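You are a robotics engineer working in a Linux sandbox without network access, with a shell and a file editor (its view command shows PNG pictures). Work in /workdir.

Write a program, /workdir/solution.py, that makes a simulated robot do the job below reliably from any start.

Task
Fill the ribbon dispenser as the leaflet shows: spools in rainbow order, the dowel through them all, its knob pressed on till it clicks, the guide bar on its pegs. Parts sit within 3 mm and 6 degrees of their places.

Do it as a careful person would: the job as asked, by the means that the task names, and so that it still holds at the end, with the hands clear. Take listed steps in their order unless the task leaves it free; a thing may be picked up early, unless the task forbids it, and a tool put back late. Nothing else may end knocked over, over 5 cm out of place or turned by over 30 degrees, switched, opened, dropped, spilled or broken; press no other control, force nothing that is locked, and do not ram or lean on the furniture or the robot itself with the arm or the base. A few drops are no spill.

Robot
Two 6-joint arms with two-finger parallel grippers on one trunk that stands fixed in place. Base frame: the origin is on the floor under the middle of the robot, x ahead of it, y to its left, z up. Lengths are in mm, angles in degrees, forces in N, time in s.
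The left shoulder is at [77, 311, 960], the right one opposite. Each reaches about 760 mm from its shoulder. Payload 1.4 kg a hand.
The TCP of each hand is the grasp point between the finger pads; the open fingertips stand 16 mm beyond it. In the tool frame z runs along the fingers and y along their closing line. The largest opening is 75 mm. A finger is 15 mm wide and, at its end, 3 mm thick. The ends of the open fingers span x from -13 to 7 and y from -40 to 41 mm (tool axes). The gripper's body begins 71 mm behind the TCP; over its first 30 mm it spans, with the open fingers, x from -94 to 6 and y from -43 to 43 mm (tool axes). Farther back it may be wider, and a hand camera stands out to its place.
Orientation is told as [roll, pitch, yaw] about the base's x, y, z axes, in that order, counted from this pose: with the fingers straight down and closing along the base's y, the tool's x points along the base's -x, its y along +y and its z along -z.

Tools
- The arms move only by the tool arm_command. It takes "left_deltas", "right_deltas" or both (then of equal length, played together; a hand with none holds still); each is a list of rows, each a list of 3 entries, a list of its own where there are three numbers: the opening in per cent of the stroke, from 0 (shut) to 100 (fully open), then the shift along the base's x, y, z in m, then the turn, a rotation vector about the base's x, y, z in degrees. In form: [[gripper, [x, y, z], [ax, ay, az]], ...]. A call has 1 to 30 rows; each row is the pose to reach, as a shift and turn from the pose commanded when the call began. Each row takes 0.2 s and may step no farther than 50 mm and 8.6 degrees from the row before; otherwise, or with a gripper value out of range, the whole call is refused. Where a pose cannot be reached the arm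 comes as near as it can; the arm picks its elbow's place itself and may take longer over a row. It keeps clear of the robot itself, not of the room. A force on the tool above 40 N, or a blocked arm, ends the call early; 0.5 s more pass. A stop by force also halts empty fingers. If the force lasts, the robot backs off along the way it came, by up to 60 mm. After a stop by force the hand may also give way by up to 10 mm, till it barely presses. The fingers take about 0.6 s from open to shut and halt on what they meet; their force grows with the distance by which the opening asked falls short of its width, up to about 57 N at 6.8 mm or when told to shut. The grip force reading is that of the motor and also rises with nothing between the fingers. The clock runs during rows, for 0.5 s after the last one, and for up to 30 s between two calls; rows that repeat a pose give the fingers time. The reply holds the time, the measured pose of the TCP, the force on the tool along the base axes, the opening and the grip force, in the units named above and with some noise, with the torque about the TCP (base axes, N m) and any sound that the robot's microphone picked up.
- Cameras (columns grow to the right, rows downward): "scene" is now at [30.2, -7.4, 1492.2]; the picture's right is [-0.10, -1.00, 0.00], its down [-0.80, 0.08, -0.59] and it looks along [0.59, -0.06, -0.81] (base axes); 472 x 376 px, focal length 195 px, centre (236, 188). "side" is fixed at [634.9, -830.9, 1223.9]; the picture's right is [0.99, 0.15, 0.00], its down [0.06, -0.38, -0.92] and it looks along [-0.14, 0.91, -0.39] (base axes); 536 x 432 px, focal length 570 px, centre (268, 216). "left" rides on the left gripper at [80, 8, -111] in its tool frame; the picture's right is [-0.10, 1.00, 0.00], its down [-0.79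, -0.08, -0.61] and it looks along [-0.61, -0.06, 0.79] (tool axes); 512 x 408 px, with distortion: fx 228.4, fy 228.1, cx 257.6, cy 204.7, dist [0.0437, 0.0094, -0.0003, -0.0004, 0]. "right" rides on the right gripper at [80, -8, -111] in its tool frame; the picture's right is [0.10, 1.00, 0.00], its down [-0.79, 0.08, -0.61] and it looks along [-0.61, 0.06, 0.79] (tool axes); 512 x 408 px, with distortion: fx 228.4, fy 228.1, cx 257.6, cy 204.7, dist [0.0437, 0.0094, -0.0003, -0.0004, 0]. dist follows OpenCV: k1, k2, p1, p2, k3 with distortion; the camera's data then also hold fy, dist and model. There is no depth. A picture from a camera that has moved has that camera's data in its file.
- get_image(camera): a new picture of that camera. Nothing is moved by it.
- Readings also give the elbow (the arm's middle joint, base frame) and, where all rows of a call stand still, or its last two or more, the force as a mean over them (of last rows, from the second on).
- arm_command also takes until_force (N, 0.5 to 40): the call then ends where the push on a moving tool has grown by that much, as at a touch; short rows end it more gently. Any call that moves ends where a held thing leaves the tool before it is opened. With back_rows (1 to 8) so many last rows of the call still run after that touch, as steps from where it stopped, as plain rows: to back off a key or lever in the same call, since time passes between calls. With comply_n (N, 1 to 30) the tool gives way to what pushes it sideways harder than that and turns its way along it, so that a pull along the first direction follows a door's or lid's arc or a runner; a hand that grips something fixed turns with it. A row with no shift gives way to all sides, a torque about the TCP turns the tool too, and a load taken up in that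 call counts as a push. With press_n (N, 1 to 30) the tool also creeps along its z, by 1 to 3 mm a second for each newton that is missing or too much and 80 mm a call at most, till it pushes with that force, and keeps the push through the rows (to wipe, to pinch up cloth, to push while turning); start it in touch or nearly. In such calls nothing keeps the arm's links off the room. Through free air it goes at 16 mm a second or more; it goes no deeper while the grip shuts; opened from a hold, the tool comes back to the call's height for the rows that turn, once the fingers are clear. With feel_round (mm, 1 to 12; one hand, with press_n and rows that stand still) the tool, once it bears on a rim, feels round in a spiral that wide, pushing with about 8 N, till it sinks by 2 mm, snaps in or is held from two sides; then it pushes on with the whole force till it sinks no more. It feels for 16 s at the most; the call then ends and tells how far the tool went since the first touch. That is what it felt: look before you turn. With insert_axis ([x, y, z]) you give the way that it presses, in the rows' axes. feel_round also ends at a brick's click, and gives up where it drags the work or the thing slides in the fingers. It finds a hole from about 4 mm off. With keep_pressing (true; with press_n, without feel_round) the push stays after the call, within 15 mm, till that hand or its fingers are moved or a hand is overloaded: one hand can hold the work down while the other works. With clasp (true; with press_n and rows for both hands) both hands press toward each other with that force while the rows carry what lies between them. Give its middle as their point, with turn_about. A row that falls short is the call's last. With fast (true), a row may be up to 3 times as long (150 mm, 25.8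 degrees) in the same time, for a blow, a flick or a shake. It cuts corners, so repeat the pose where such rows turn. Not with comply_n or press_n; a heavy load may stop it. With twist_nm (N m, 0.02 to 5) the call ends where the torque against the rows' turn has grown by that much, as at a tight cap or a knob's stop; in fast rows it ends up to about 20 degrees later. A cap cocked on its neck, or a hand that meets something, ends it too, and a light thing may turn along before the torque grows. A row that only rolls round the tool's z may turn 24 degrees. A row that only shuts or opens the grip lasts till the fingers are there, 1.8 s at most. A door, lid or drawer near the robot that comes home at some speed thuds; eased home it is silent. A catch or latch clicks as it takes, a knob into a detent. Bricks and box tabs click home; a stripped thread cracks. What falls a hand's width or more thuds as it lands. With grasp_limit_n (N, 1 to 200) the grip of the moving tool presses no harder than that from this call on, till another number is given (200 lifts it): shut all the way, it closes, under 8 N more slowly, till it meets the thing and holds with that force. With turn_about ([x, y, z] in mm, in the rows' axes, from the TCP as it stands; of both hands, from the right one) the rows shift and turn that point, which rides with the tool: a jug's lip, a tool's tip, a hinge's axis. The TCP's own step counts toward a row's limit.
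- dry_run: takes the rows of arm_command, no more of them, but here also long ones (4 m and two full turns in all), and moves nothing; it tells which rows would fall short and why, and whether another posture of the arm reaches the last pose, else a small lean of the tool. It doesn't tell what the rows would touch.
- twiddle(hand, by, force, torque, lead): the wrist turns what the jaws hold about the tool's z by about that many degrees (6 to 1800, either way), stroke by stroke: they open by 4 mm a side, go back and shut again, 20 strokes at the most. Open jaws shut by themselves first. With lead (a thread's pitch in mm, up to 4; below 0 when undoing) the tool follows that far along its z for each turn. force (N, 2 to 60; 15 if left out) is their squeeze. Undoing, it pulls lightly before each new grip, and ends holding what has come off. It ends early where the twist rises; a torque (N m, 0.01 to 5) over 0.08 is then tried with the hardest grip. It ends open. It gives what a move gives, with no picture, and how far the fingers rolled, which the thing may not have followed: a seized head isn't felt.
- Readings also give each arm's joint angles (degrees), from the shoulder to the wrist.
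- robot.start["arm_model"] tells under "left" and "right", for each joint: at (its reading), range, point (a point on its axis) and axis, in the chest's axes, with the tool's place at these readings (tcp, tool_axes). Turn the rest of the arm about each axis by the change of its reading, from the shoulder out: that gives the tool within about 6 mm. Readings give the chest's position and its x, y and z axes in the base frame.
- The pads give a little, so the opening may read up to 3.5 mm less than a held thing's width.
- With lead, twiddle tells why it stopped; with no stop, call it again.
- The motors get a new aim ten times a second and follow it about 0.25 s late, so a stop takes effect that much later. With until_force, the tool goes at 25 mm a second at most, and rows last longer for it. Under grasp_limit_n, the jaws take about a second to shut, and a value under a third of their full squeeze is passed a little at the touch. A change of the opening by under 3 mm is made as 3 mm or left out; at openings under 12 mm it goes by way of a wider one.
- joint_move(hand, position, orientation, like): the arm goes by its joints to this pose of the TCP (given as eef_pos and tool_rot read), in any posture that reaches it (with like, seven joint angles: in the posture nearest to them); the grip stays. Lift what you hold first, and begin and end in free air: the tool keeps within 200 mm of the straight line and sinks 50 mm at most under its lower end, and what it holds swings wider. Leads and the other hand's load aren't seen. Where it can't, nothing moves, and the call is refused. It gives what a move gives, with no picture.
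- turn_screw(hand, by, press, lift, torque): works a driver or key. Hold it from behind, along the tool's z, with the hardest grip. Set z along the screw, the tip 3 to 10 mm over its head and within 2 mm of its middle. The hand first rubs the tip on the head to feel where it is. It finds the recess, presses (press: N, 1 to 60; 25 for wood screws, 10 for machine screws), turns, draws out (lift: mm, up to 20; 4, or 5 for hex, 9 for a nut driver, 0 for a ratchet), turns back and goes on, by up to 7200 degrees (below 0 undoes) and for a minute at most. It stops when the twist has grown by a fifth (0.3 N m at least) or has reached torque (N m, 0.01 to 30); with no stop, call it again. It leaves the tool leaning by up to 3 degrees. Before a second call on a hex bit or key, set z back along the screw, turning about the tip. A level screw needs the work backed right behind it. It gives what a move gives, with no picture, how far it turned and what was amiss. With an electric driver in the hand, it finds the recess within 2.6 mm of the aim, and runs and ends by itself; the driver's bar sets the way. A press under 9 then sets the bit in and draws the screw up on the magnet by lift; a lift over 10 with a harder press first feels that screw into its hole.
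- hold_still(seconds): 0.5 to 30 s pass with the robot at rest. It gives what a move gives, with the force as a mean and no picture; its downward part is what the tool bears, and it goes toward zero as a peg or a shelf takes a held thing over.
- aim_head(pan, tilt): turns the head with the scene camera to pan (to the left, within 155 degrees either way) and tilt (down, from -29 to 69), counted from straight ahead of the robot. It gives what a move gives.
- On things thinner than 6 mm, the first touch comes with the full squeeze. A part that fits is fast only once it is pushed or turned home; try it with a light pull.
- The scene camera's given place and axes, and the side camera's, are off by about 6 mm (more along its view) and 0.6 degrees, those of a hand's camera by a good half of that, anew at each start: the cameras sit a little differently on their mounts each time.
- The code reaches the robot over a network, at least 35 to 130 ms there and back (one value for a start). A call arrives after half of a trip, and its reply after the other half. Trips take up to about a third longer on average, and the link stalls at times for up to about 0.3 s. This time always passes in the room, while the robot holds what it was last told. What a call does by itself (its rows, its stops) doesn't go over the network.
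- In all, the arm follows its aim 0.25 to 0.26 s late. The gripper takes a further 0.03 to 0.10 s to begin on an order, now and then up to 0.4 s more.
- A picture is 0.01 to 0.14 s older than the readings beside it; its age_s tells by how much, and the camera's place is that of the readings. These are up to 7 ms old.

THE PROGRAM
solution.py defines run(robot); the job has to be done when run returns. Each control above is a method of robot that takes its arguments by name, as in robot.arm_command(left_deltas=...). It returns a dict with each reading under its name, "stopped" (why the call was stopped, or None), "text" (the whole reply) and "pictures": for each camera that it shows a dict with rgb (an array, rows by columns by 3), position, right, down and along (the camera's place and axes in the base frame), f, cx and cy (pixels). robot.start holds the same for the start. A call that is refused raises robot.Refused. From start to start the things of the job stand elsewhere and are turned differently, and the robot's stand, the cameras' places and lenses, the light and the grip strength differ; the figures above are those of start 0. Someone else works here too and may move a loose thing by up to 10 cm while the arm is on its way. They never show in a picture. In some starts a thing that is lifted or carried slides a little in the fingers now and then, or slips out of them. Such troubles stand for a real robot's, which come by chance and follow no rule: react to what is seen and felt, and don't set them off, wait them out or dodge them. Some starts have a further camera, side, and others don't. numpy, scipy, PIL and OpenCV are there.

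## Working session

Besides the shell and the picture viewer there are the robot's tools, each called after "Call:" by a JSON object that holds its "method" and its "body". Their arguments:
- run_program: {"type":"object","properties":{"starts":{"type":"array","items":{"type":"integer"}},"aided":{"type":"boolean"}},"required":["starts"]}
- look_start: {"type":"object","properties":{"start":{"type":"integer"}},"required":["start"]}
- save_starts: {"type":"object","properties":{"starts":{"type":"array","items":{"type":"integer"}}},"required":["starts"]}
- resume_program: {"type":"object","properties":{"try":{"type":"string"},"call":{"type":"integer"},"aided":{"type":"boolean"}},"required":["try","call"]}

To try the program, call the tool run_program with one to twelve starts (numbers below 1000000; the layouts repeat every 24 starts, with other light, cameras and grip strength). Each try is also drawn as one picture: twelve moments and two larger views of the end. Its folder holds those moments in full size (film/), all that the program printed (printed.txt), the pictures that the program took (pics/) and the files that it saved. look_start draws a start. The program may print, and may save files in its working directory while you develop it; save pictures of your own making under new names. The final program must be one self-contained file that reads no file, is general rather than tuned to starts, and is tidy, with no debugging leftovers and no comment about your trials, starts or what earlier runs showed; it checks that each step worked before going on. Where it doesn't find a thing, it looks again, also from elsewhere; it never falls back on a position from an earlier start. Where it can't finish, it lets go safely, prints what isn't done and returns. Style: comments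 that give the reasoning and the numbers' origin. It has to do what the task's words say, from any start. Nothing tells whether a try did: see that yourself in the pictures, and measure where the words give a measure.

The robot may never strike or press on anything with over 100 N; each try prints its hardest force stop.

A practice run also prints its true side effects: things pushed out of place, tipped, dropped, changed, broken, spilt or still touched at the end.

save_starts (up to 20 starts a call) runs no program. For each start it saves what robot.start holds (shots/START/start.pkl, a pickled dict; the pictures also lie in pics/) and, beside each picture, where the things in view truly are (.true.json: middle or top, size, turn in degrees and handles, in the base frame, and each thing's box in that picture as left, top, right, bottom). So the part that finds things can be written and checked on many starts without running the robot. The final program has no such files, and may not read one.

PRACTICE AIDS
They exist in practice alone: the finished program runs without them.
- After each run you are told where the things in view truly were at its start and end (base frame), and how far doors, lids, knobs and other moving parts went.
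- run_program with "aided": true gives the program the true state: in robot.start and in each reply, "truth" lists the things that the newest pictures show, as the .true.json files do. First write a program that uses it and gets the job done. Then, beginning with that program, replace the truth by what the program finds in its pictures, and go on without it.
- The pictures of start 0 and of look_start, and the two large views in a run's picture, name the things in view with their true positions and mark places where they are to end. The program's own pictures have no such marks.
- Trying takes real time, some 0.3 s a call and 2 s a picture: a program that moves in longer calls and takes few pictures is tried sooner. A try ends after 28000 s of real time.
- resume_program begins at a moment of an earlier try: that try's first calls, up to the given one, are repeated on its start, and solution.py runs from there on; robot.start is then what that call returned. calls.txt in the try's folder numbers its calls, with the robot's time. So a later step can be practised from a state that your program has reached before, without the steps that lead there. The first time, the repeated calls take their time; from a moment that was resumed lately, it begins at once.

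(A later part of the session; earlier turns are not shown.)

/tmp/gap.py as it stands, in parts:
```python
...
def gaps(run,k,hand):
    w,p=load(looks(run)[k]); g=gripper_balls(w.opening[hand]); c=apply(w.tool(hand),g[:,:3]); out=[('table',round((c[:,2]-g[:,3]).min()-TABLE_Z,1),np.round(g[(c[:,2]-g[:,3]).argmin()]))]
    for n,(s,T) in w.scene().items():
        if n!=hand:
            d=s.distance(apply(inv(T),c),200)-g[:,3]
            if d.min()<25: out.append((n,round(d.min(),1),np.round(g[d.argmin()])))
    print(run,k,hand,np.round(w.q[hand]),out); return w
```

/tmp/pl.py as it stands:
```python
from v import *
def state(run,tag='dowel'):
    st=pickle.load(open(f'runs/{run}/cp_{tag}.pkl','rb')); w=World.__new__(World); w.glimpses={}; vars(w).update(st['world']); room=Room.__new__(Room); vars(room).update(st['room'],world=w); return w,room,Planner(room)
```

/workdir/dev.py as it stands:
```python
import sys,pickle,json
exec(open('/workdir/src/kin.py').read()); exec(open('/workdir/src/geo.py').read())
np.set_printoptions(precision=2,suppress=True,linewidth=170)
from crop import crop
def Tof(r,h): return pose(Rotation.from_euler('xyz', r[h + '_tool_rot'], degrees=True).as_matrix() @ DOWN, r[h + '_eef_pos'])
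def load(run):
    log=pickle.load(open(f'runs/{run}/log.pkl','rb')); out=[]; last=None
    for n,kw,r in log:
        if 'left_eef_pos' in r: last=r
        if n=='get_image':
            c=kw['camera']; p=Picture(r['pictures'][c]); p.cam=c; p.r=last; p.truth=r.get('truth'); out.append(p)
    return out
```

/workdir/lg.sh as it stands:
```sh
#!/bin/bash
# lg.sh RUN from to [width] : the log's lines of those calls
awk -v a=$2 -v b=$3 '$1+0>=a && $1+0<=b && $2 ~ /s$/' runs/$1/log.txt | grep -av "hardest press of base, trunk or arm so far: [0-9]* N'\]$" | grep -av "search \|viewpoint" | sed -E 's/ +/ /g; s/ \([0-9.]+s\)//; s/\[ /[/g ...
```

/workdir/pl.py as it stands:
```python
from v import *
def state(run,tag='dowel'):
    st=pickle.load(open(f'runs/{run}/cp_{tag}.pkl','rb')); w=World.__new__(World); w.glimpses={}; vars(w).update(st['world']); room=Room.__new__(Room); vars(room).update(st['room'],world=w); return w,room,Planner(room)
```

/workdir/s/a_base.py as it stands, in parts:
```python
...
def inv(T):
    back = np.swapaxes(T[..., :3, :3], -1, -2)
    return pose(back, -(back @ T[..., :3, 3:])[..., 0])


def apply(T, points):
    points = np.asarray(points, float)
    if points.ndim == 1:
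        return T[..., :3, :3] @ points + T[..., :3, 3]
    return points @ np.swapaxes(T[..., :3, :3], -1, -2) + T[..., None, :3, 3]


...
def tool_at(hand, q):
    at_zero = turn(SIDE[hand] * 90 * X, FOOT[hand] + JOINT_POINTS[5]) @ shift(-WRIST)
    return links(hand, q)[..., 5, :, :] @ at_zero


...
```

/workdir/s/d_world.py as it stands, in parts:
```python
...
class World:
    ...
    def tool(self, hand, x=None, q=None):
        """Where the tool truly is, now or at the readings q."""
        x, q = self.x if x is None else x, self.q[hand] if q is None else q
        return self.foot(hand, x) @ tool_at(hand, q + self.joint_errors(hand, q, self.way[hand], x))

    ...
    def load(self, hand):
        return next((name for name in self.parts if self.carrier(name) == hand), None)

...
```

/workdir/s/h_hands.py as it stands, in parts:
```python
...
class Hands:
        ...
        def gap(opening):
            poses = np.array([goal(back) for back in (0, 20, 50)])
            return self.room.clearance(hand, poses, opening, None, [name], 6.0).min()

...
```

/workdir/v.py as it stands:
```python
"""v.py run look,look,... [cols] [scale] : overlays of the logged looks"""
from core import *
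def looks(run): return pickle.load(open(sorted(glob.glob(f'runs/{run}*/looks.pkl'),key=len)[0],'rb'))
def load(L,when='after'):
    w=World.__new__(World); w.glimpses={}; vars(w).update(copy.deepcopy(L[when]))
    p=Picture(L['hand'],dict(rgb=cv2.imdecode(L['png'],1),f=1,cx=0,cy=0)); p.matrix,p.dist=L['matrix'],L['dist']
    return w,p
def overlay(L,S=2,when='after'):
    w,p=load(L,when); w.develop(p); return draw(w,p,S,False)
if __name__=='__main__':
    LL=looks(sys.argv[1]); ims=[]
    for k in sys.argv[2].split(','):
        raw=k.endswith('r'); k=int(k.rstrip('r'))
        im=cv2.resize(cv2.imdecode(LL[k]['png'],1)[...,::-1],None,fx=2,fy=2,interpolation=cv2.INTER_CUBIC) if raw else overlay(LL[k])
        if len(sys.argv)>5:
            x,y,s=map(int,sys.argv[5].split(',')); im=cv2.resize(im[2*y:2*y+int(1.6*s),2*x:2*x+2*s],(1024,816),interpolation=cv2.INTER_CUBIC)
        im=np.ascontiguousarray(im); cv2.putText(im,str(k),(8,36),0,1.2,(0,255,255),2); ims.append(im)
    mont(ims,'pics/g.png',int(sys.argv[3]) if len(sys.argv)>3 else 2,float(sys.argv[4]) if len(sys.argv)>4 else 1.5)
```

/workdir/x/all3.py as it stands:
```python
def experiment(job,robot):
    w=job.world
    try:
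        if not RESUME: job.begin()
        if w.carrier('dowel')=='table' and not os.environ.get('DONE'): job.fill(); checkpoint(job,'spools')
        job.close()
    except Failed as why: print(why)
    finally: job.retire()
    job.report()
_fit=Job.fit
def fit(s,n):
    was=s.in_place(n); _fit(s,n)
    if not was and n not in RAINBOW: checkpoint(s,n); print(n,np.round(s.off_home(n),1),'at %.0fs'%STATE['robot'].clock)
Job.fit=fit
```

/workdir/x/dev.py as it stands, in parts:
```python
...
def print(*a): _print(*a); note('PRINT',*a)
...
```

```bash
cd /workdir; cat s/e_rig.py; cat /tmp/gap.py
```

```text
# ------------------------------------------------------------------------------------------ rig

# Each kind of part's weight (N), from how far it pulls the arm down, and its centre of mass.
WEIGHTS = {'spool': (0.25, (0, 0, 0)), 'dowel': (0.15, (-60, 0, 0)), 'knob': (0.07, (0, 0, 0)), 'bar': (0.3, (0, 0, 0))}


class Rig:
    """The robot's calls. Paths are given as joint readings; every reply goes into the world."""

    def __init__(self, robot):
        self.robot, self.reply = robot, robot.start
        self.aim = {hand: self.reading(hand) for hand in SIDE}  # the commanded pose, which no reply tells
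        self.adrift = dict.fromkeys(SIDE, 0)  # after a stop the aim is a guess, till so many free moves have told it
        self.grip = {hand: STROKE for hand in SIDE}
        self.heard = ''
        self.world = World(self.aim)
        self.pictures = {hand: Picture(hand, robot.start['pictures'][hand]) for hand in SIDE}

    def reading(self, hand):
        rotation = Rotation.from_euler('xyz', self.reply[hand + '_tool_rot'], degrees=True).as_matrix()
        return pose(rotation, self.reply[hand + '_eef_pos']) @ FINGERS_DOWN

    def effort(self, hand, q, point, force):
        """How far the joints' commands have to lie beyond q for a force at a point of the tool's frame."""
        true = q + self.world.joint_errors(hand, q, 0, self.world.x)
        return torques(hand, links(hand, true), apply(tool_at(hand, true), point), force[..., None, :]) / STIFFNESS

    def bearing(self, hand, q):
        """The commands that hold the joints at q against the weight of the load."""
        name = self.world.load(hand)
        if not name:
            return q
        weight, centre = WEIGHTS[kind(name)]
        return q + self.effort(hand, q, apply(self.world.between(hand, name), centre), weight * Z)

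    def ways(self, hand, path):
        """Which way each joint goes at each row; a turn back by less than a quarter degree counts in part."""
        steps = np.diff(path, axis=0, prepend=[self.world.q[hand]]) / 0.12
        ways = itertools.accumulate(steps, lambda way, step: np.clip(way + step, -1, 1), initial=self.world.way[hand])
        return np.array(list(ways)[1:])

    def send(self, aims, ways):
        """One call. For each hand that takes part: a stack of poses, and the way its joints go last."""
        count, rows = max(map(len, aims.values())), {}
        for hand, poses in aims.items():
            poses = poses[np.minimum(np.arange(count), len(poses) - 1)]
            shifts, spins = (poses - self.aim[hand])[:, :3, 3] / 1000, turn_of(poses @ inv(self.aim[hand]))
            opening = 100 * self.grip[hand] / STROKE
            rows[hand + '_deltas'] = [[opening, a.tolist(), b.tolist()] for a, b in zip(shifts, spins)]
        try:
            self.reply = self.robot.arm_command(**rows)
        except self.robot.Refused as refusal:
            raise Failed(f'a move was refused: {refusal}') from None
        for hand in SIDE:
            self.world.arm_moved(hand, joints_at(hand, self.reading(hand)), ways.get(hand, self.world.way[hand]))
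            self.world.opening[hand] = self.reply[hand + '_opening']
        self.heard += self.reply.get('heard', '')
        self.aim.update({hand: poses[-1] for hand, poses in aims.items()})
        # A row that falls short ends the call like a stop, but is told under a key of its own.
        return self.reply['stopped'] or next((why for key, why in self.reply.items() if 'out of reach' in key), None)

    def rest(self, hands):
        """Gives the arms a second to come to rest."""
        self.send({hand: self.aim[hand][None].repeat(5, 0) for hand in hands}, {})

    def command(self, aims, ways):
        """Returns why the call was stopped, if it was."""
        stopped = self.send(aims, ways)
        if stopped:
            self.rest(aims)
            for hand in aims:
                self.guess_aim(hand)
                self.adrift[hand] = 3
        return stopped

    def guess_aim(self, hand):
        """Right to a millimetre after a move through free air, and to some ten after a stop."""
        self.aim[hand] = tool_at(hand, self.bearing(hand, self.world.q[hand]) + LAG * self.world.way[hand])

    def follow(self, hand, path):
        """Leads a hand along a path. Returns why it was stopped, if it was."""
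        while len(path):
            # A call has 30 rows at most, and beyond a quarter turn their rotation vectors spread apart.
            within = np.cumprod(norm(turn_of(inv(self.aim[hand]) @ tool_at(hand, path[:29]))) < 90).sum()
            part, path = np.split(path, [max(within, 1)])
            ways = self.ways(hand, part)
            commands = tool_at(hand, np.clip(self.bearing(hand, part) + LAG * ways, LOW + 0.3, HIGH - 0.3))
            before = self.world.q[hand]
            stopped = self.command({hand: commands[[*range(len(part)), -1]]}, {hand: ways[-1]})
            if stopped:
                return stopped
            if self.adrift[hand] and norm(self.world.q[hand] - before) > 5:
                self.guess_aim(hand)
                self.adrift[hand] -= 1
        return None

    def shake(self, hand, q):
        """A shiver that dies away leaves each joint in the middle of its friction's dead band."""
        fading = [0.8, -0.7, 0.6, -0.5, 0.45, -0.4, 0.35, -0.3, 0.2, -0.1, 0, 0]
        swings = np.outer(fading, [0.6, 0.8, -1.2, 1, 0.8, 0.8])
        return self.command({hand: tool_at(hand, self.bearing(hand, q) + swings)}, {hand: np.zeros(6)})

    def press(self, pushes):
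        """For each hand: a short path, a point of the tool's frame, and the force that it is to push with at each
        row. The soft joints need the command some 5 mm further on for each newton, and turned by a degree."""
        aims, ways = {}, {}
        for hand, (path, point, forces) in pushes.items():
            way = self.ways(hand, path)
            commands = self.bearing(hand, path) + LAG * way + self.effort(hand, path, point, forces)
            aims[hand], ways[hand] = tool_at(hand, commands), way[-1]
        self.command(aims, ways)

    def relax(self, hand):
        """Takes the command back to where the arm is, so that it presses no more."""
        start = joints_at(hand, self.aim[hand])
        path = paced(hand, np.linspace(start, self.bearing(hand, self.world.q[hand]), 20), 25, 4)
        self.command({hand: tool_at(hand, path)}, {hand: np.zeros(6)})
        self.adrift[hand] = 3

    def set_grip(self, hand, opening):
        self.grip[hand] = min(opening, STROKE)
        self.command({hand: self.aim[hand][None]}, {})
        return self.world.opening[hand]

    def picture(self, hand):
        self.pictures[hand] = Picture(hand, self.robot.get_image(camera=hand)['pictures'][hand])
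        return self.pictures[hand]


from pl import *
def gaps(run,k,hand):
    w,p=load(looks(run)[k]); g=gripper_balls(w.opening[hand]); c=apply(w.tool(hand),g[:,:3]); out=[('table',round((c[:,2]-g[:,3]).min()-TABLE_Z,1),np.round(g[(c[:,2]-g[:,3]).argmin()]))]
    for n,(s,T) in w.scene().items():
        if n!=hand:
            d=s.distance(apply(inv(T),c),200)-g[:,3]
            if d.min()<25: out.append((n,round(d.min(),1),np.round(g[d.argmin()])))
    print(run,k,hand,np.round(w.q[hand]),out); return w
```

View /workdir/pics/g.png

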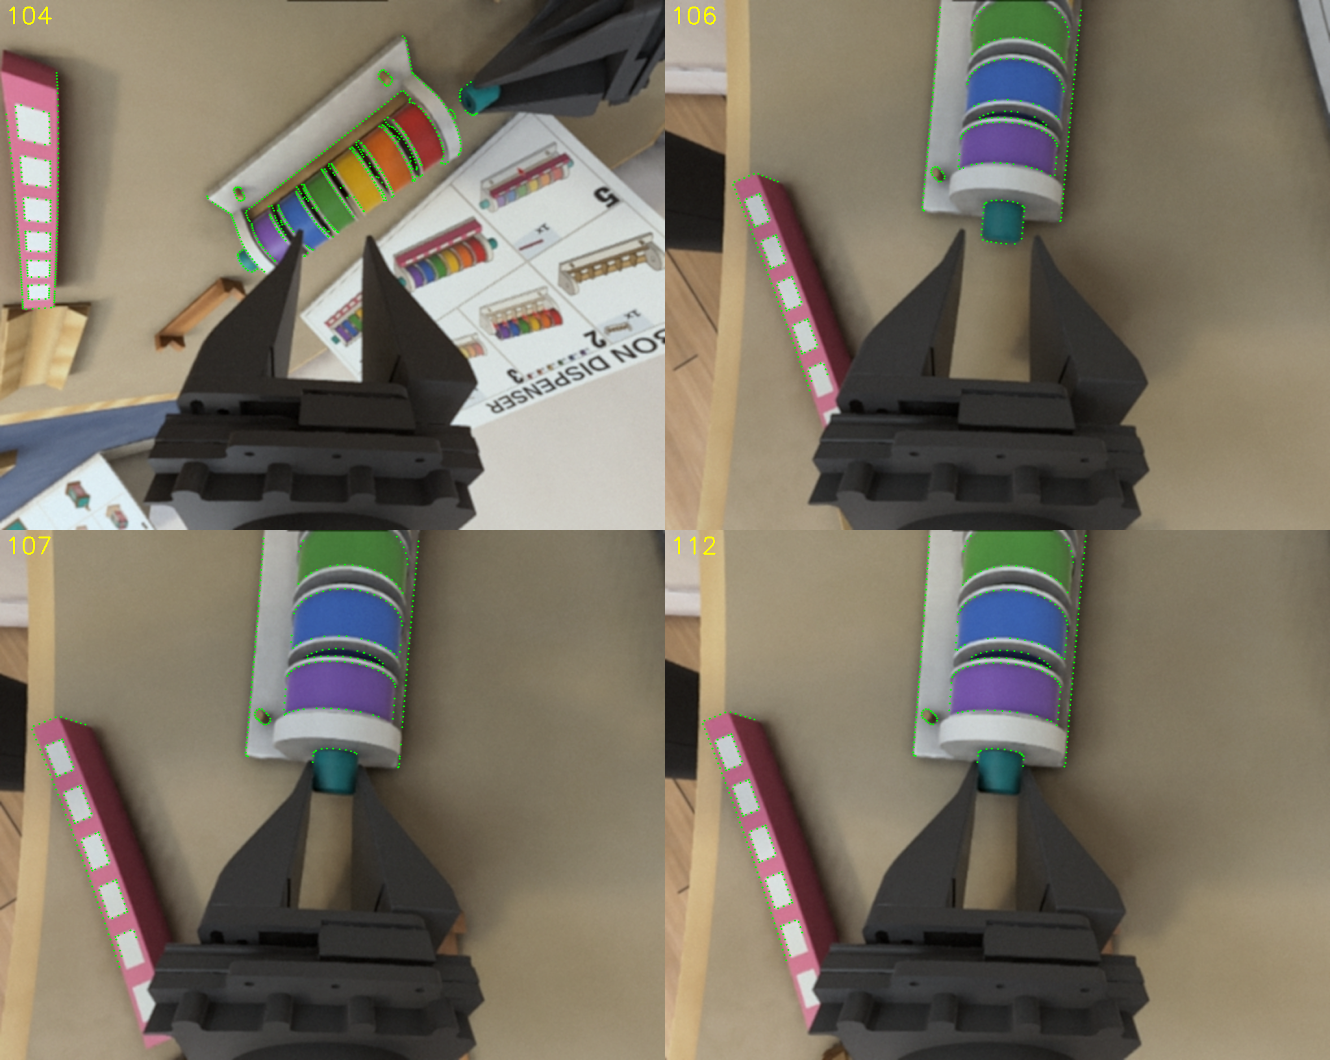

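```bash
cd /workdir; ./lg.sh 026_start132 340 385 220
```

```text
340 836s look#99 l ('knob',) kno 1.00/23 m:bar2
340 836s park right
340 836s close_on left knob 22 0
340 836s approach left knob
344 850s look#100 l ('knob',) kno 0.96/23 m:bar2
345 852s slide l err [-1.8 -0.3 -0.2] 0.6° F [-0.7 -0.2 0.3]
346 852s look#101 l ('knob',) kno 0.89/19 m:bar2
347 854s slide l err [-0.4 0.4 1.2] 0.4° F [1.3 -0.1 0.1]
348 855s set_grip l 0 -> 20.4
349 857s seat_for knob held [-0.3 -0. 10.6] axis [0.64 -0. 0.77] seat [-102. 11. 37.]
349 857s approach left cradle
352 862s look#102 l ('cradle',) cra 0.82/111 !18, dow 0.72/18, kno 0.93/14 m:bar2
353 865s slide l err [0.7 -0.8 1. ] 0.4° F [-0.3 0. 0.5]
354 865s look#103 l ('knob',) cra 0.82/102, dow 0.71/17, kno 0.86/14 m:bar2
357 873s look#104 r ('cradle', 'knob') cra 0.88/202 !20, dow 0.62/26, kno 1.00/16, bar 0.75/238
357 873s watch knob out -25.1 org [0.6 0.2] tip [0.6 0.1] sd [0.25 0.23 0.47] cradle [500.9 92.9] TRUE [-24.6 -0.7 -0.2]
357 873s grip_dowel ['right'] [(<<run_path>.Grasps object at 0x7fadc3c08910>, [])] 20.0
357 873s close_on right dowel 22 0
357 873s approach right dowel
360 881s look#105 r ('dowel',) cra 0.96/113 !16, bar 0.97/163, dow 0.94/34
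361 885s slide r err [-0.3 1.5 1.9] 1.6° F [0.8 0.1 0.7]
362 885s look#106 r ('dowel',) cra 0.99/108, bar 0.98/146, dow 0.91/33
363 888s slide r err [0.8 0.8 4.9] 1.4° F [0.2 0.4 0.3]
364 890s shake r dq [0.11 1.39 -3.36 3.29 0.46 -1.05] [0.1 0.4 0.3]
365 891s set_grip r 0 -> 20.8
366 891s look#107 r ('cradle',) cra 0.97/108, bar 0.97/154, dow 0.89/19
367 891s look#108 l ('knob',) cra 0.84/102, dow 0.82/17, kno 0.75/12
368 895s slide l err [2. -0.5 0.7] 0.1° F [0.7 1.9 -1.3]
369 895s look#109 l ('knob', 'cradle') cra 0.86/103, kno 0.85/13
370 903s hook l knob at [-6.1 -0.2 -1.2] TRUE [-6.4 0.3 -1.2]
372 907s look#110 l ('knob', 'cradle') cra 0.87/101 !16, MISS knob
373 907s look#111 r ('cradle',) cra 1.00/105, bar 0.97/153, dow 0.88/17
373 907s knob_out 2.6 knob at [-2.2 -0.1 -0.4] TRUE [-1.5 -0.3 -0.2]
373 907s squeeze left 20.0
374 914s REPLY ['heard: snap']
374 914s let_go left 32
375 915s set_grip l 32 -> 32.3
377 917s look#112 r ('cradle',) cra 0.98/108, bar 0.97/153 !43, dow 0.88/16
377 917s let_go right 30.8
378 919s set_grip r 30.8 -> 30.7
380 922s REPLY ['stopped in row 1 (right hand): the arm was blocked (hand on something outside); the commanded pose is now the measured one']
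381 924s PRINT knob: the right hand was stopped (stopped in row 1 (right hand): the arm was blocked (hand on something outside); the commanded pose is now the measured one)
381 924s CHECKPOINT knob
381 924s PRINT knob [0. 0.] at 924s
381 924s fetch bar
381 924s park right
383 929s close_on left bar 16 0
383 929s approach left bar
```

```bash
cd /workdir; export OMP_NUM_THREADS=1; cat > /tmp/q.py <<'E'
exec(open('/tmp/gap.py').read())
for k in (105,106,107,111,112): w=gaps('026_start132',k,'right')
print(np.round(w.tool('right'),2))
for n,T in w.beds.items(): print(n,np.round(T[:3,3]),np.round(T[:3,0],2), np.round(apply(inv(w.tool('right')),T[:3,3])))
L=pickle.load(open('runs/026_start132/log.pkl','rb'))
for n,name,kw,r in L:
    if 361<=n<=381 and name=='arm_command' and 'right_deltas' in kw: print(n,len(kw['right_deltas']),np.round(kw['right_deltas'][0][1],4),np.round(kw['right_deltas'][-1][1],4),r['right_eef_pos'],r['right_joint angles'],r['right_wrist_force'])
E
python3 - < /tmp/q.py; cat runs/026_start132/printed.txt | tail -20 | cut -c1-300
```

```text
026_start132 105 right [ 15.  67.  51.  59.  51. 103.] [('table', np.float64(59.7), array([-92.,  42., -58.,   5.])), ('red bed', np.float64(17.0), array([ -44.,    0., -115.,   40.])), ('green bed', np.float64(16.7), array([ -44.,    0., -115.,   40.]))]
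026_start132 106 right [ 18.  71.  49.  56.  51. 105.] [('table', np.float64(37.2), array([-92.,  42., -58.,   5.])), ('cradle', np.float64(18.1), array([ 2., 19., 16.,  0.])), ('dowel', np.float64(6.5), array([-7., 17., 16.,  0.])), ('red bed', np.float64(17.0), array([ -44.,    0., -115.,   40.])), ('green bed', np.float64(11.6), array([-80., -30., -80.,  16.]))]
026_start132 107 right [ 19.  72.  51.  51.  50. 108.] [('table', np.float64(19.4), array([-92.,  42., -58.,   5.])), ('cradle', np.float64(5.2), array([ 2., 12., 16.,  0.])), ('dowel', np.float64(-0.7), array([-4., 10.,  8.,  0.])), ('purple', np.float64(16.1), array([ 2., 12., 16.,  0.])), ('red bed', np.float64(13.6), array([ -44.,    0., -166.,   40.])), ('green bed', np.float64(8.7), array([-80., -30., -80.,  16.])), ('dowel bed', np.float64(14.8), array([-92.,  42., -58.,   5.]))]
026_start132 111 right [ 19.  75.  44.  57.  51. 106.] [('table', np.float64(22.2), array([-92.,  42., -58.,   5.])), ('cradle', np.float64(5.5), array([ 2., 10., 16.,  0.])), ('dowel', np.float64(-0.6), array([ -4., -10.,   8.,   0.])), ('purple', np.float64(16.4), array([ 2., 12., 16.,  0.])), ('red bed', np.float64(20.6), array([ -44.,    0., -166.,   40.])), ('green bed', np.float64(11.7), array([-92., -42., -79.,   5.])), ('dowel bed', np.float64(17.3), array([-32.,  19., -20.,   0.]))]
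026_start132 112 right [ 19.  78.  38.  61.  51. 106.] [('table', np.float64(22.2), array([-92.,  42., -58.,   5.])), ('cradle', np.float64(5.2), array([ 2., 10., 16.,  0.])), ('dowel', np.float64(-0.7), array([ -4., -10.,   8.,   0.])), ('purple', np.float64(16.2), array([ 2., 12., 16.,  0.])), ('green bed', np.float64(13.7), array([-92., -42., -79.,   5.])), ('dowel bed', np.float64(17.5), array([-32.,  19., -20.,   0.]))]
[[  0.01   0.98  -0.2  528.  ]
 [  0.79   0.11   0.6  -12.41]
 [  0.61  -0.16  -0.77 785.5 ]
 [  0.     0.     0.     1.  ]]
red [ 507. -232.  774.] [-0.49  0.87  0.  ] [-181.  -43. -120.]
orange [372. 350. 774.] [-0.52  0.85  0.01] [ 278. -110.  258.]
yellow [430. 255. 775.] [-0.53  0.85 -0.01] [204. -64. 189.]
green [ 483. -189.  775.] [-0.49  0.87 -0.01] [-147.  -62.  -90.]
blue [400. 301. 774.] [-0.54  0.84 -0.  ] [240. -89. 223.]
purple [ 535. -285.  775.] [-0.49  0.87 -0.01] [-222.  -22. -157.]
dowel [ 616. -220.  758.] [ 0.23 -0.97 -0.01] [-181.   68. -121.]
361 6 [-0.  0. -0.] [-0.01  0.02 -0.02] [528.6, -6.1, 803.6] [17.6, 70.5, 0.0, 49.5, 55.7, 50.5, 105.2] [0.8, 0.1, 0.7]
363 6 [-0.  0.  0.] [-0.    0.02 -0.01] [526.5, 7.9, 791.4] [19.1, 71.5, 0.0, 50.7, 51.6, 50.4, 107.1] [0.2, 0.4, 0.3]
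364 12 [ 0. -0. -0.] [ 0. -0. -0.] [526.5, 6.2, 786.7] [19.0, 71.6, 0.0, 51.5, 50.7, 50.4, 107.6] [-0.2, -1.0, -0.1]
365 1 [0. 0. 0.] [0. 0. 0.] [526.3, 6.6, 786.7] [19.0, 71.6, 0.0, 51.5, 50.7, 50.4, 107.6] [0.1, 0.0, -0.5]
370 29 [0. 0. 0.] [-0.    0.01  0.01] [527.7, 7.4, 788.2] [19.0, 73.0, 0.0, 48.1, 53.6, 50.7, 106.9] [1.6, -1.4, -0.8]
371 20 [ 0.  0. -0.] [ 0.   -0.01 -0.  ] [530.3, 7.6, 787.8] [19.1, 75.0, 0.0, 43.6, 56.9, 51.2, 106.4] [-0.8, -0.5, -0.8]
374 22 [0.   0.01 0.  ] [ 0.  0. -0.] [532.8, 8.7, 788.0] [19.1, 77.6, 0.0, 38.1, 60.6, 51.3, 105.8] [0.9, 0.1, -1.1]
378 1 [0. 0. 0.] [0. 0. 0.] [532.7, 8.5, 787.6] [19.1, 77.7, 0.0, 38.1, 60.7, 51.4, 105.7] [1.1, 0.4, -1.0]
379 8 [ 0.01 -0.    0.01] [ 0.01 -0.03  0.03] [552.2, -19.9, 800.2] [15.7, 81.3, 0.0, 27.5, 68.2, 52.1, 100.4] [-21.2, -4.0, 1.5]
380 2 [0.   0.   0.01] [0.   0.   0.01] [545.5, -20.3, 786.9] [15.8, 82.2, 0.0, 28.5, 68.2, 52.0, 100.7] [0.8, 0.3, -0.9]
381 5 [0. 0. 0.] [0. 0. 0.] [544.5, -20.9, 785.5] [15.8, 82.6, 0.0, 28.0, 68.8, 52.0, 100.7] [2.3, 2.0, -1.2]
dowel: the left hand was stopped (row 4 (row 4: the arm would meet the other arm; short by 35.0 mm and 3.0 degrees))
dowel: the right hand was stopped (row 2 (row 2: the arm would meet the other arm; short by 5.0 mm and 0.0 degrees))
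dowel: the left hand was stopped (row 2 (row 2: the arm would meet the other arm; short by 5.0 mm and 0.0 degrees))
dowel [0.8 0. ] at 547s
knob: the left hand was stopped (stopped in row 27 (left hand): the arm was blocked (forearm on something outside); the commanded pose is now the measured one)
knob: the left hand was stopped (stopped in row 13 (left hand): the arm was blocked (forearm on something outside); the commanded pose is now the measured one)
knob: the left hand was stopped (stopped in row 11 (left hand): the arm was blocked (hand on something outside); the commanded pose is now the measured one)
knob: the left hand was stopped (stopped in row 10 (left hand): the arm was blocked (hand on something outside); the commanded pose is now the measured one)
knob: the right hand was stopped (stopped in row 1 (right hand): the arm was blocked (hand on something outside); the commanded pose is now the measured one)
knob [0. 0.] at 924s
bar [0.3 1.3] at 990s
The dispenser is filled.
real 2021s, 122 looks, 416 calls
```

```bash
cd /workdir; for r in 123 126; do n=$(grep -a "PRINT purple" runs/026_start$r/log.txt | head -1 | awk '{print $1}'); echo "== $r $n"; ./lg.sh 026_start$r $((n-14)) $((n+14)) 200; done
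```

```text
== 123 122
109 289s look#34 r ('purple',) dow 0.74/85
110 291s slide r err [0.5 -0.7 -0.6] 0.2° F [0.2 -0.1 -0.3]
111 291s look#35 r ('purple',) dow 0.66/56
112 293s slide r err [0. -0.5 0.3] 0.1° F [0.9 -0.1 0.7]
113 295s set_grip r 0 -> 53.0
114 297s seat_for purple held [-0.8 -0. 6.3] axis [0.98 0. -0.18] seat [70. 11. 41.]
114 297s approach right cradle
119 308s look#36 r ('cradle',) cra 0.94/134 !22, bar 0.97/120, kno 1.00/13
119 308s seat_for purple held [-0.9 0.1 5.9] axis [0.98 -0. -0.18] seat [70. 11. 41.]
122 313s PRINT purple: the right hand was held up 33 mm short
122 313s seat_for purple held [-0.9 0.1 5.9] axis [0.98 -0. -0.18] seat [70. 11. 41.]
122 313s approach right cradle
123 315s slide r err [1.4 1.6 5.7] 0.4° F [-1.6 -0.8 0.7]
126 318s look#37 r ('cradle',) cra 0.87/145, bar 0.99/117, kno 1.00/13
126 318s seat_for purple held [-0.9 0.1 5.9] axis [0.98 -0. -0.18] seat [70. 11. 45.]
127 322s slide r err [-1.8 -1.1 -5.8] 0.5° F [2. 1.3 0.1]
128 322s look#38 r ('cradle', 'purple') cra 0.92/96, bar 0.97/78, kno 1.00/14
129 325s slide r err [-1. 0.2 -1.9] 0.5° F [1.8 0.6 -0.9]
130 326s slide r err [-0.3 -0. 0.4] 0.3° F [-0.5 -0.2 -0.3]
130 326s let_go right 60.0
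131 327s set_grip r 60.0 -> 60.1
133 330s look#39 r ('purple',) cra 0.83/164, bar 0.95/88
133 330s inspect green
135 334s look#40 r ('green',) cra 0.89/120, bar 0.97/144, kno 1.00/12
135 334s CHECKPOINT spools
135 334s fetch dowel
135 334s park left
135 334s close_on right dowel 22 0
135 334s approach right dowel
== 126 105
 91 229s set_grip l 59.8 -> 60.0
 93 232s look#30 l ('blue',) cra 0.85/176, bar 0.76/126
 93 232s fetch purple
 93 232s park right
 93 232s close_on left purple 54 0
 93 232s approach left purple
 95 239s look#31 l ('purple',) dow 0.62/95
 96 242s slide l err [0.1 -0.4 1. ] 0.2° F [-0.7 -0.3 0.2]
 97 242s look#32 l ('purple',) dow 0.55/80
 98 244s slide l err [-0.5 -1. -0.2] 0.3° F [-1.6 0.4 0.8]
 99 246s set_grip l 0 -> 52.4
100 248s seat_for purple held [-5.6 -0. 6.1] axis [-0.87 -0. 0.5 ] seat [70. 11. 37.]
100 248s approach left cradle
102 253s look#33 l ('cradle',) cra 0.75/103, dow 0.80/44
102 253s seat_for purple held [-5.8 -0. 7. ] axis [-0.86 -0.01 0.5 ] seat [70. 11. 37.]
105 259s PRINT purple: the left hand was held up 35 mm short
105 259s seat_for purple held [-5.8 -0. 7. ] axis [-0.86 -0.01 0.5 ] seat [70. 11. 37.]
105 259s approach left cradle
107 261s look#34 l ('cradle',) cra 0.84/110 !15, dow 0.75/36
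107 261s seat_for purple held [-5.9 -0. 7.1] axis [-0.86 -0.01 0.51] seat [70. 11. 37.]
108 266s slide l err [-0.2 -0.2 -2.7] 0.7° F [-0.3 0.3 -0.6]
109 266s look#35 l ('cradle', 'purple') cra 0.93/60, bar 0.52/21, dow 0.77/35 MISS purple
110 268s slide l err [-0.8 -0.3 -0.2] 0.4° F [-1.4 0.8 -0.1]
111 270s slide l err [-0.3 -0.8 3.7] 0.4° F [-0.3 0.8 0.9]
111 270s let_go left 59.4
112 271s set_grip l 59.4 -> 59.6
114 274s look#36 l ('purple',) cra 0.86/100, bar 0.60/47, dow 0.67/45
114 274s inspect green
116 278s look#37 l ('green',) cra 0.92/92, bar 0.90/29, dow 0.80/89
116 278s inspect orange
118 282s look#38 l ('orange',) cra 0.91/158, bar 1.00/74, dow 0.73/114
118 282s CHECKPOINT spools
118 282s fetch dowel
118 282s park right
118 282s close_on left dowel 10 0
118 282s approach left dowel
```

```bash
cd /workdir; export OMP_NUM_THREADS=1; cat > /tmp/q.py <<'E'
from pl import *
np.set_printoptions(precision=1,suppress=True,linewidth=200)
def show(run,a,b,hand,full=False):
    print('==',run)
    for m in pickle.load(open(f'runs/{run}/moves.pkl','rb')):
        if a<=m['n']<=b and m['hand']==hand:
            print(m['n'],m['rows'],'cmd',m['cmd'],'q-cmd',m['q']-m['cmd'],'tcp',tool_at(hand,m['q'])[:3,3],'off',(tool_at(hand,m['q'])-tool_at(hand,m['cmd']))[:3,3])
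            if full==m['n']: print(m['path'])
show('026_start132',360,382,'right',379)
show('026_start123',115,128,'right',120)
show('026_start126',101,109,'left',103)
for run,a,b in (('026_start123',118,123),('026_start126',101,106),('026_start132',379,380)):
  for n,name,kw,r in pickle.load(open(f'runs/{run}/log.pkl','rb')):
    if a<=n<=b and name=='arm_command': print(n,r['clock'],r['right_wrist_force'],r['left_wrist_force'],r['stopped'])
E
python3 - < /tmp/q.py
```

```text
== 026_start132
361 6 cmd [ 17.5  69.1  54.2  51.2  49.7 106.6] q-cmd [ 0.1  1.5 -4.9  4.7  0.8 -1.5] tcp [528.6  -6.1 803.6] off [1.8 0.4 5.3]
363 6 cmd [ 19.1  70.2  54.8  47.5  49.6 108.7] q-cmd [-0.   1.3 -4.1  4.2  0.8 -1.7] tcp [526.5   7.9 791.4] off [ 1.6 -0.8  3.4]
364 12 cmd [ 18.8  70.4  54.6  47.7  50.  108.6] q-cmd [ 0.1  1.4 -3.4  3.3  0.5 -1.1] tcp [526.5   6.2 786.7] off [0.1 0.4 0.3]
370 29 cmd [ 19.5  71.5  51.1  50.6  49.1 107.5] q-cmd [-0.4  1.4 -2.9  2.9  1.6 -0.6] tcp [527.7   7.4 788.2] off [ 3.  -6.2 -4.6]
371 20 cmd [ 19.   72.9  48.2  53.5  50.5 107. ] q-cmd [ 0.   2.2 -4.6  3.5  0.7 -0.6] tcp [530.3   7.6 787.8] off [ 2.4 -0.2 -1.5]
374 22 cmd [ 19.1  75.   43.5  56.9  51.  106.4] q-cmd [ 0.   2.7 -5.5  3.7  0.2 -0.6] tcp [532.8   8.7 788. ] off [ 2.3  0.7 -0.9]
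379 8 cmd [ 15.4  77.6  30.3  71.6  51.9 101.3] q-cmd [ 0.3  3.5 -2.4 -3.7  0.2 -0.8] tcp [552.2 -19.9 800.2] off [  8.5   4.7 -20.2]
[[ 18.7  77.1  37.7  61.4  51.4 105.2]
 [ 18.2  76.9  37.   62.7  51.5 104.6]
 [ 17.5  76.6  35.7  64.7  51.6 103.8]
 [ 16.8  76.5  34.2  67.   51.7 102.9]
 [ 16.1  76.9  32.3  69.4  51.8 102. ]
 [ 15.6  77.5  31.   70.9  51.8 101.5]
 [ 15.4  77.6  30.3  71.6  51.9 101.3]
 [ 15.4  77.6  30.3  71.6  51.9 101.3]]
381 2 cmd [ 15.4  76.8  30.8  71.6  51.4 101.6] q-cmd [ 0.4  5.7 -2.7 -2.8  0.7 -0.9] tcp [544.5 -20.9 785.5] off [  0.6   2.7 -40.8]
382 17 cmd [ -8.9  -9.6 104.2  85.5  89.4  -7. ] q-cmd [ 0.   1.6 -4.1  1.9 -1.4 -1.3] tcp [ 246.7 -329.7 1032. ] off [ 8.6  1.9 11.5]
== 026_start123
115 15 cmd [19.  55.2 50.4 62.4 93.6 14.9] q-cmd [-0.1  0.4 -1.   0.8  0.3  0.2] tcp [ 530.7 -138.1  859.2] off [ 0.9 -1.   1.3]
116 14 cmd [ 33.7  60.6  39.9  56.   87.4 -59.8] q-cmd [-0.2  0.3 -0.8  1.   0.1  0.1] tcp [557.8  -6.7 874.9] off [ 0.  -2.6  0.9]
117 5 cmd [ 36.   65.9  36.2  52.3  86.4 -72.2] q-cmd [-0.2 -0.  -0.3  0.9 -0.  -0. ] tcp [567.4  28.5 850.9] off [-0.9 -2.7  0.6]
120 7 cmd [ 36.5  67.1  43.5  44.3  85.7 -71.6] q-cmd [-0.1 -2.2 -1.9  0.6  2.4 -0.1] tcp [576.4  35.  841.2] off [13.4 -0.9 34.2]
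[[ 36.1  65.9  37.2  51.8  86.1 -72.4]
 [ 36.2  66.   38.6  50.4  86.1 -72.2]
 [ 36.3  66.2  40.5  48.2  86.  -71.9]
 [ 36.4  66.6  42.1  46.2  85.8 -71.7]
 [ 36.5  66.9  43.1  44.9  85.8 -71.6]
 [ 36.5  67.1  43.5  44.3  85.7 -71.6]
 [ 36.5  67.1  43.5  44.3  85.7 -71.6]]
121 2 cmd [ 36.5  67.1  43.5  44.3  85.7 -71.7] q-cmd [-0.1 -2.1 -2.1  0.7  2.4 -0. ] tcp [576.6  35.1 841.2] off [13.3 -0.6 34.2]
122 4 cmd [ 36.4  64.9  41.3  44.9  88.2 -71.8] q-cmd [-0.1  0.1 -0.3  0.5  0.3 -0. ] tcp [577.8  33.5 842.8] off [ 0.3 -2.1 -0.2]
123 5 cmd [ 36.2  64.5  38.6  47.6  88.5 -71.8] q-cmd [ 0.   0.8 -1.5  1.  -0.   0. ] tcp [579.7  34.6 858.7] off [ 0.   0.7 -0.4]
124 2 cmd [ 35.9  66.3  35.6  52.9  85.8 -71.9] q-cmd [ 0.1 -0.4  2.  -1.1  0.1 -0.1] tcp [565.1  30.1 843. ] off [-2.1 -1.  -5.5]
127 12 cmd [ 36.   60.7  58.   28.5  86.9 -75.9] q-cmd [ 0.1  0.8  0.3  0.  -0.   0.2] tcp [574.7  34.  804.8] off [ -3.6  -1.5 -10.5]
== 026_start126
101 16 cmd [-10.3  26.5 106.1  22.2  71.5 -27.3] q-cmd [ 0.2  0.  -0.7  0.4  0.3  0.3] tcp [486.3 342.5 845. ] off [ 2.6 -0.2  2.9]
103 7 cmd [-10.6  30.7 110.   13.9  72.1 -26.5] q-cmd [ 0.3 -2.8 -1.5 -1.  -3.2  0.5] tcp [502.8 338.  834.4] off [20.9 -8.1 30.9]
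[[-10.3  27.1 106.   21.6  71.6 -27.1]
 [-10.4  27.7 106.8  20.2  71.7 -26.9]
 [-10.4  28.6 108.   18.1  71.8 -26.7]
 [-10.5  29.6 109.   16.   72.  -26.5]
 [-10.6  30.3 109.7  14.6  72.1 -26.5]
 [-10.6  30.7 110.   13.9  72.1 -26.5]
 [-10.6  30.7 110.   13.9  72.1 -26.5]]
104 2 cmd [-10.6  30.7 110.   14.3  72.2 -26.8] q-cmd [ 0.3 -2.8 -1.2 -2.1 -3.3  0.7] tcp [503.9 337.8 834. ] off [23.5 -8.4 31. ]
105 4 cmd [-10.3  27.8 108.7  12.1  68.8 -26.2] q-cmd [ 0.1 -0.2 -0.  -0.  -0.3  0.1] tcp [505.8 335.8 836.8] off [ 0.9 -2.1  1.7]
106 5 cmd [ -7.3  22.7 111.6  15.8  79.1 -27.3] q-cmd [-0.2  0.4  0.1 -0.5 -0.5  0.2] tcp [483.4 343.  843.8] off [ 0.4  0.1 -2.6]
108 7 cmd [ -5.4  31.4 109.4   8.8  80.4 -24.5] q-cmd [-0.1  0.3 -0.3  0.9 -0.  -0.4] tcp [502.4 333.2 802.5] off [-2.7  0.5 -2.5]
118 307.7 [-1.0, -0.7, -0.7] [1.5, -0.5, 0.2] None
120 310.8 [-0.6, -0.9, 7.0] [0.2, 0.4, 0.3] None
121 311.8 [-0.4, -0.4, 5.5] [0.4, -0.2, 0.0] None
122 313.2 [-3.3, -2.5, 0.5] [0.0, 1.2, -0.1] None
123 315.1 [-1.6, -0.8, 0.7] [-0.2, -0.1, -0.5] None
101 252.6 [1.7, -0.7, 0.2] [-0.4, -0.5, -0.1] None
103 256.8 [0.7, -0.1, 0.6] [-1.6, -1.1, 8.6] None
104 257.8 [-0.1, 0.2, -0.3] [-2.5, -1.0, 9.1] None
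105 259.1 [-0.6, 0.3, 0.4] [0.4, 0.5, -0.2] None
106 261.2 [-0.6, 0.5, 0.9] [-0.7, 0.2, 0.1] None
379 921.5 [-21.2, -4.0, 1.5] [0.9, -0.7, -0.6] None
380 922.2 [0.8, 0.3, -0.9] [0.2, -0.4, 0.2] stopped in row 1 (right hand): the arm was blocked (hand on something outside); the commanded pose is now the measured one
```

```bash
cd /workdir; awk '$1+0<=40' runs/026_start132/log.txt | grep -a "look#\|PRINT" | cut -c1-200; ./lg.sh 026_start132 225 340 160 | grep -av " slide \| set_grip\| shake"; grep -n "room\.\(admit\|widen\|free\|walls\|ground\|admitted\)\|\.admit(" s/*.py *.py x/all3.py x/dev.py | cut -c1-160
```

```text
  0     0s look#0 l  cra 0.82/165, ora 0.76/109, gre 0.78/110, blu 0.93/55, dow 0.64/50 (67.5s)
  0     0s look#1 r  cra 0.85/124, bar 0.83/78 (16.0s)
  2    24s look#2 r  cra 0.91/279, gre 0.67/138, bar 0.98/150, red 0.76/134, yel 0.84/128, pur 0.77/111, kno 1.00/14 (39.8s)
  5    43s look#3 r ('red',) red 0.73/86, gre 0.81/172 (5.6s)
  7    46s look#4 r ('red',) red 0.52/71, gre 0.73/179 (7.3s)
 15    64s look#5 r ('cradle',) cra 0.95/389 !16, red 0.68/137, ora 0.89/53 (8.5s)
 18    70s look#6 r ('cradle',) cra 0.96/252, red 0.63/130 (5.8s)
 20    73s look#7 r ('cradle', 'red') cra 0.84/236, red 0.64/122 (8.3s)
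 25    81s look#8 r ('red',) cra 0.83/251, red 0.75/107, yel 0.86/49, blu 0.65/31, dow 0.53/15 !37 (2.2s)
 30    99s look#9 l ('orange',) ora 0.94/125 m:dowel1 (7.3s)
 32   104s look#10 l ('orange',) ora 0.86/165, blu 0.85/122 m:dowel2 (11.9s)
 34   108s look#11 l ('orange',) ora 0.86/181, blu 0.75/150 m:dowel2 (4.8s)
225 547s look#63 r ('dowel',) cra 0.94/85, bar 0.63/174, dow 0.83/24 m:knob2
225 547s CHECKPOINT dowel
225 547s PRINT dowel [0.8 0. ] at 547s
228 556s look#64 r ('knob',) bar 0.65/98 MISS knob m:knob2
231 565s look#65 r ('knob',) MISS knob m:knob2
234 571s look#66 r ('knob',) cra 0.91/86, bar 0.64/185 MISS knob m:knob2
238 581s look#67 r ('knob',) MISS knob m:knob2
240 586s look#68 l ('knob',) cra 0.82/119 !17, dow 0.77/22 MISS knob m:knob2
242 591s look#69 l ('knob',) cra 0.93/55, bar 0.55/86 MISS knob m:knob2
245 598s look#70 r ('knob',) MISS knob m:knob2
248 603s look#71 r ('knob',) MISS knob m:knob2
251 611s look#72 l ('knob',) cra 0.96/94, bar 0.67/123 MISS knob m:knob2
254 620s look#73 l ('knob',) cra 0.95/19, MISS knob m:knob2
257 629s look#74 l ('knob',) MISS knob m:knob2
258 637s REPLY ['the left forearm leant on something, up to 31 N', 'stopped in row 27 (left hand): the arm was blocked (forearm on something outside); the comma
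259 638s PRINT knob: the left hand was stopped (stopped in row 27 (left hand): the arm was blocked (forearm on something outside); the commanded pose is now the
262 645s look#75 r ('knob',) bar 0.93/14, dow 1.00/20 MISS knob m:knob2
265 652s look#76 r ('knob',) cra 0.93/69, bar 1.00/22, dow 1.00/30 MISS knob m:knob2
268 658s look#77 r ('knob',) bar 0.96/27 MISS knob m:knob2
271 664s look#78 r ('knob',) cra 0.85/114, bar 0.73/152, dow 1.00/14 MISS knob m:knob2
273 669s look#79 r ('knob',) MISS knob m:knob2
276 676s look#80 r ('knob',) MISS knob m:knob2
278 681s look#81 l ('knob',) cra 0.94/139, bar 0.84/76 MISS knob m:knob2
280 685s look#82 r ('knob',) MISS knob m:knob2
282 689s look#83 l ('knob',) cra 0.81/111 MISS knob m:knob2
285 697s look#84 r ('knob',) cra 0.86/77, bar 0.85/94 MISS knob m:knob2
287 701s look#85 l ('knob',) cra 0.68/78, kno 1.00/14
287 701s slide_cradle
287 701s park right
288 708s close_on left cradle 60 0
288 708s approach left cradle
291 713s look#86 l ('cradle',) cra 0.89/185, dow 0.71/21
293 716s look#87 l ('cradle',) cra 0.86/152, dow 0.74/19
296 720s look#88 l ('cradle',) cra 0.62/85, dow 0.84/19
299 724s look#89 l ('cradle',) cra 0.63/87, dow 0.85/20
299 724s let_go left 75.0
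301 729s inspect cradle
304 733s look#90 l ('cradle',) cra 0.92/194, dow 0.76/25 m:bar1
304 733s fetch knob ['left']
304 733s inspect knob
306 739s look#91 l ('knob',) kno 1.00/24 m:bar1
306 739s park right
306 739s close_on left knob 22 0
306 739s approach left knob
307 746s REPLY ['the left forearm leant on something, up to 23 N', 'stopped in row 13 (left hand): the arm was blocked (forearm on something outside); the comma
308 748s PRINT knob: the left hand was stopped (stopped in row 13 (left hand): the arm was blocked (forearm on something outside); the commanded pose is now the
308 748s park left
310 753s park right
310 753s park left
310 753s park right
310 753s fetch knob ['left']
310 753s inspect knob
312 758s look#92 l ('knob',) kno 1.00/23 m:bar1
312 758s park right
312 758s close_on left knob 22 0
312 758s approach left knob
313 765s REPLY ['the left forearm leant on something, up to 13 N', 'stopped in row 11 (left hand): the arm was blocked (hand on something outside); the commande
314 767s PRINT knob: the left hand was stopped (stopped in row 11 (left hand): the arm was blocked (hand on something outside); the commanded pose is now the me
314 767s park left
315 770s park right
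315 770s park left
315 770s park right
315 770s fetch knob ['left']
315 770s inspect knob
318 781s look#93 l ('knob',) cra 0.89/129, kno 0.96/24 m:bar1
318 781s park right
318 781s close_on left knob 22 0
318 781s approach left knob
319 790s REPLY ['the left forearm leant on something, up to 11 N', 'stopped in row 10 (left hand): the arm was blocked (hand on something outside); the commande
320 792s PRINT knob: the left hand was stopped (stopped in row 10 (left hand): the arm was blocked (hand on something outside); the commanded pose is now the me
320 792s park left
322 796s park right
322 796s park left
322 796s park right
322 796s slide_cradle
322 796s park right
322 796s close_on left cradle 60 0
322 796s approach left cradle
325 809s look#94 l ('cradle',) cra 0.85/183, dow 0.60/15 m:bar1
327 812s look#95 l ('cradle',) cra 0.89/160, dow 0.82/17 m:bar1
330 816s look#96 l ('cradle',) cra 0.68/84, dow 0.91/23 m:bar1
333 821s look#97 l ('cradle',) cra 0.56/84 !17, dow 0.74/19 m:bar1
333 821s let_go left 75.0
335 826s inspect cradle
337 828s look#98 l ('cradle',) cra 0.79/177, m:bar2
337 828s fetch knob ['left']
337 828s inspect knob
340 836s look#99 l ('knob',) kno 1.00/23 m:bar2
340 836s park right
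340 836s close_on left knob 22 0
340 836s approach left knob
s/f_room.py:62:        room.world, room.admitted = self.world.fork(), dict(self.admitted)
s/f_room.py:67:            room.admit(name)
s/g_grasps.py:154:            where = np.c_[random.uniform(room.ground.min(0), room.ground.max(0), (4000, 2)), np.zeros(4000)]
s/h_hands.py:167:                self.room.admit(name)
s/i_job.py:320:            self.room.admit('cradle')
core.py:54:    for n in w.parts: room.widen(apply(w.pose(n),SHAPES[n].corners))
core.py:55:    room.widen(apply(w.pose('cradle'),[[340,11,37],[-150,11,37]]))
core.py:59:    for n in w.parts: room.admit(n)
core.py:65:    g['table']=(c[:,2]-r-TABLE_Z).min(); g['walls']=(-(c@room.walls[:,:3].T+room.walls[:,3]).max(-1)-r+20).min()
core.py:79:    for n in w.parts: room.admit(n)
fake.py:69:    for k in w0.parts: w.put(k,'table',w0.pose(k),spread(0.5,0.5)); job.room.admit(k)
solution.py:1297:        room.world, room.admitted = self.world.fork(), dict(self.admitted)
solution.py:1302:            room.admit(name)
solution.py:1573:            where = np.c_[random.uniform(room.ground.min(0), room.ground.max(0), (4000, 2)), np.zeros(4000)]
solution.py:1842:                self.room.admit(name)
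solution.py:2438:            self.room.admit('cradle')
```

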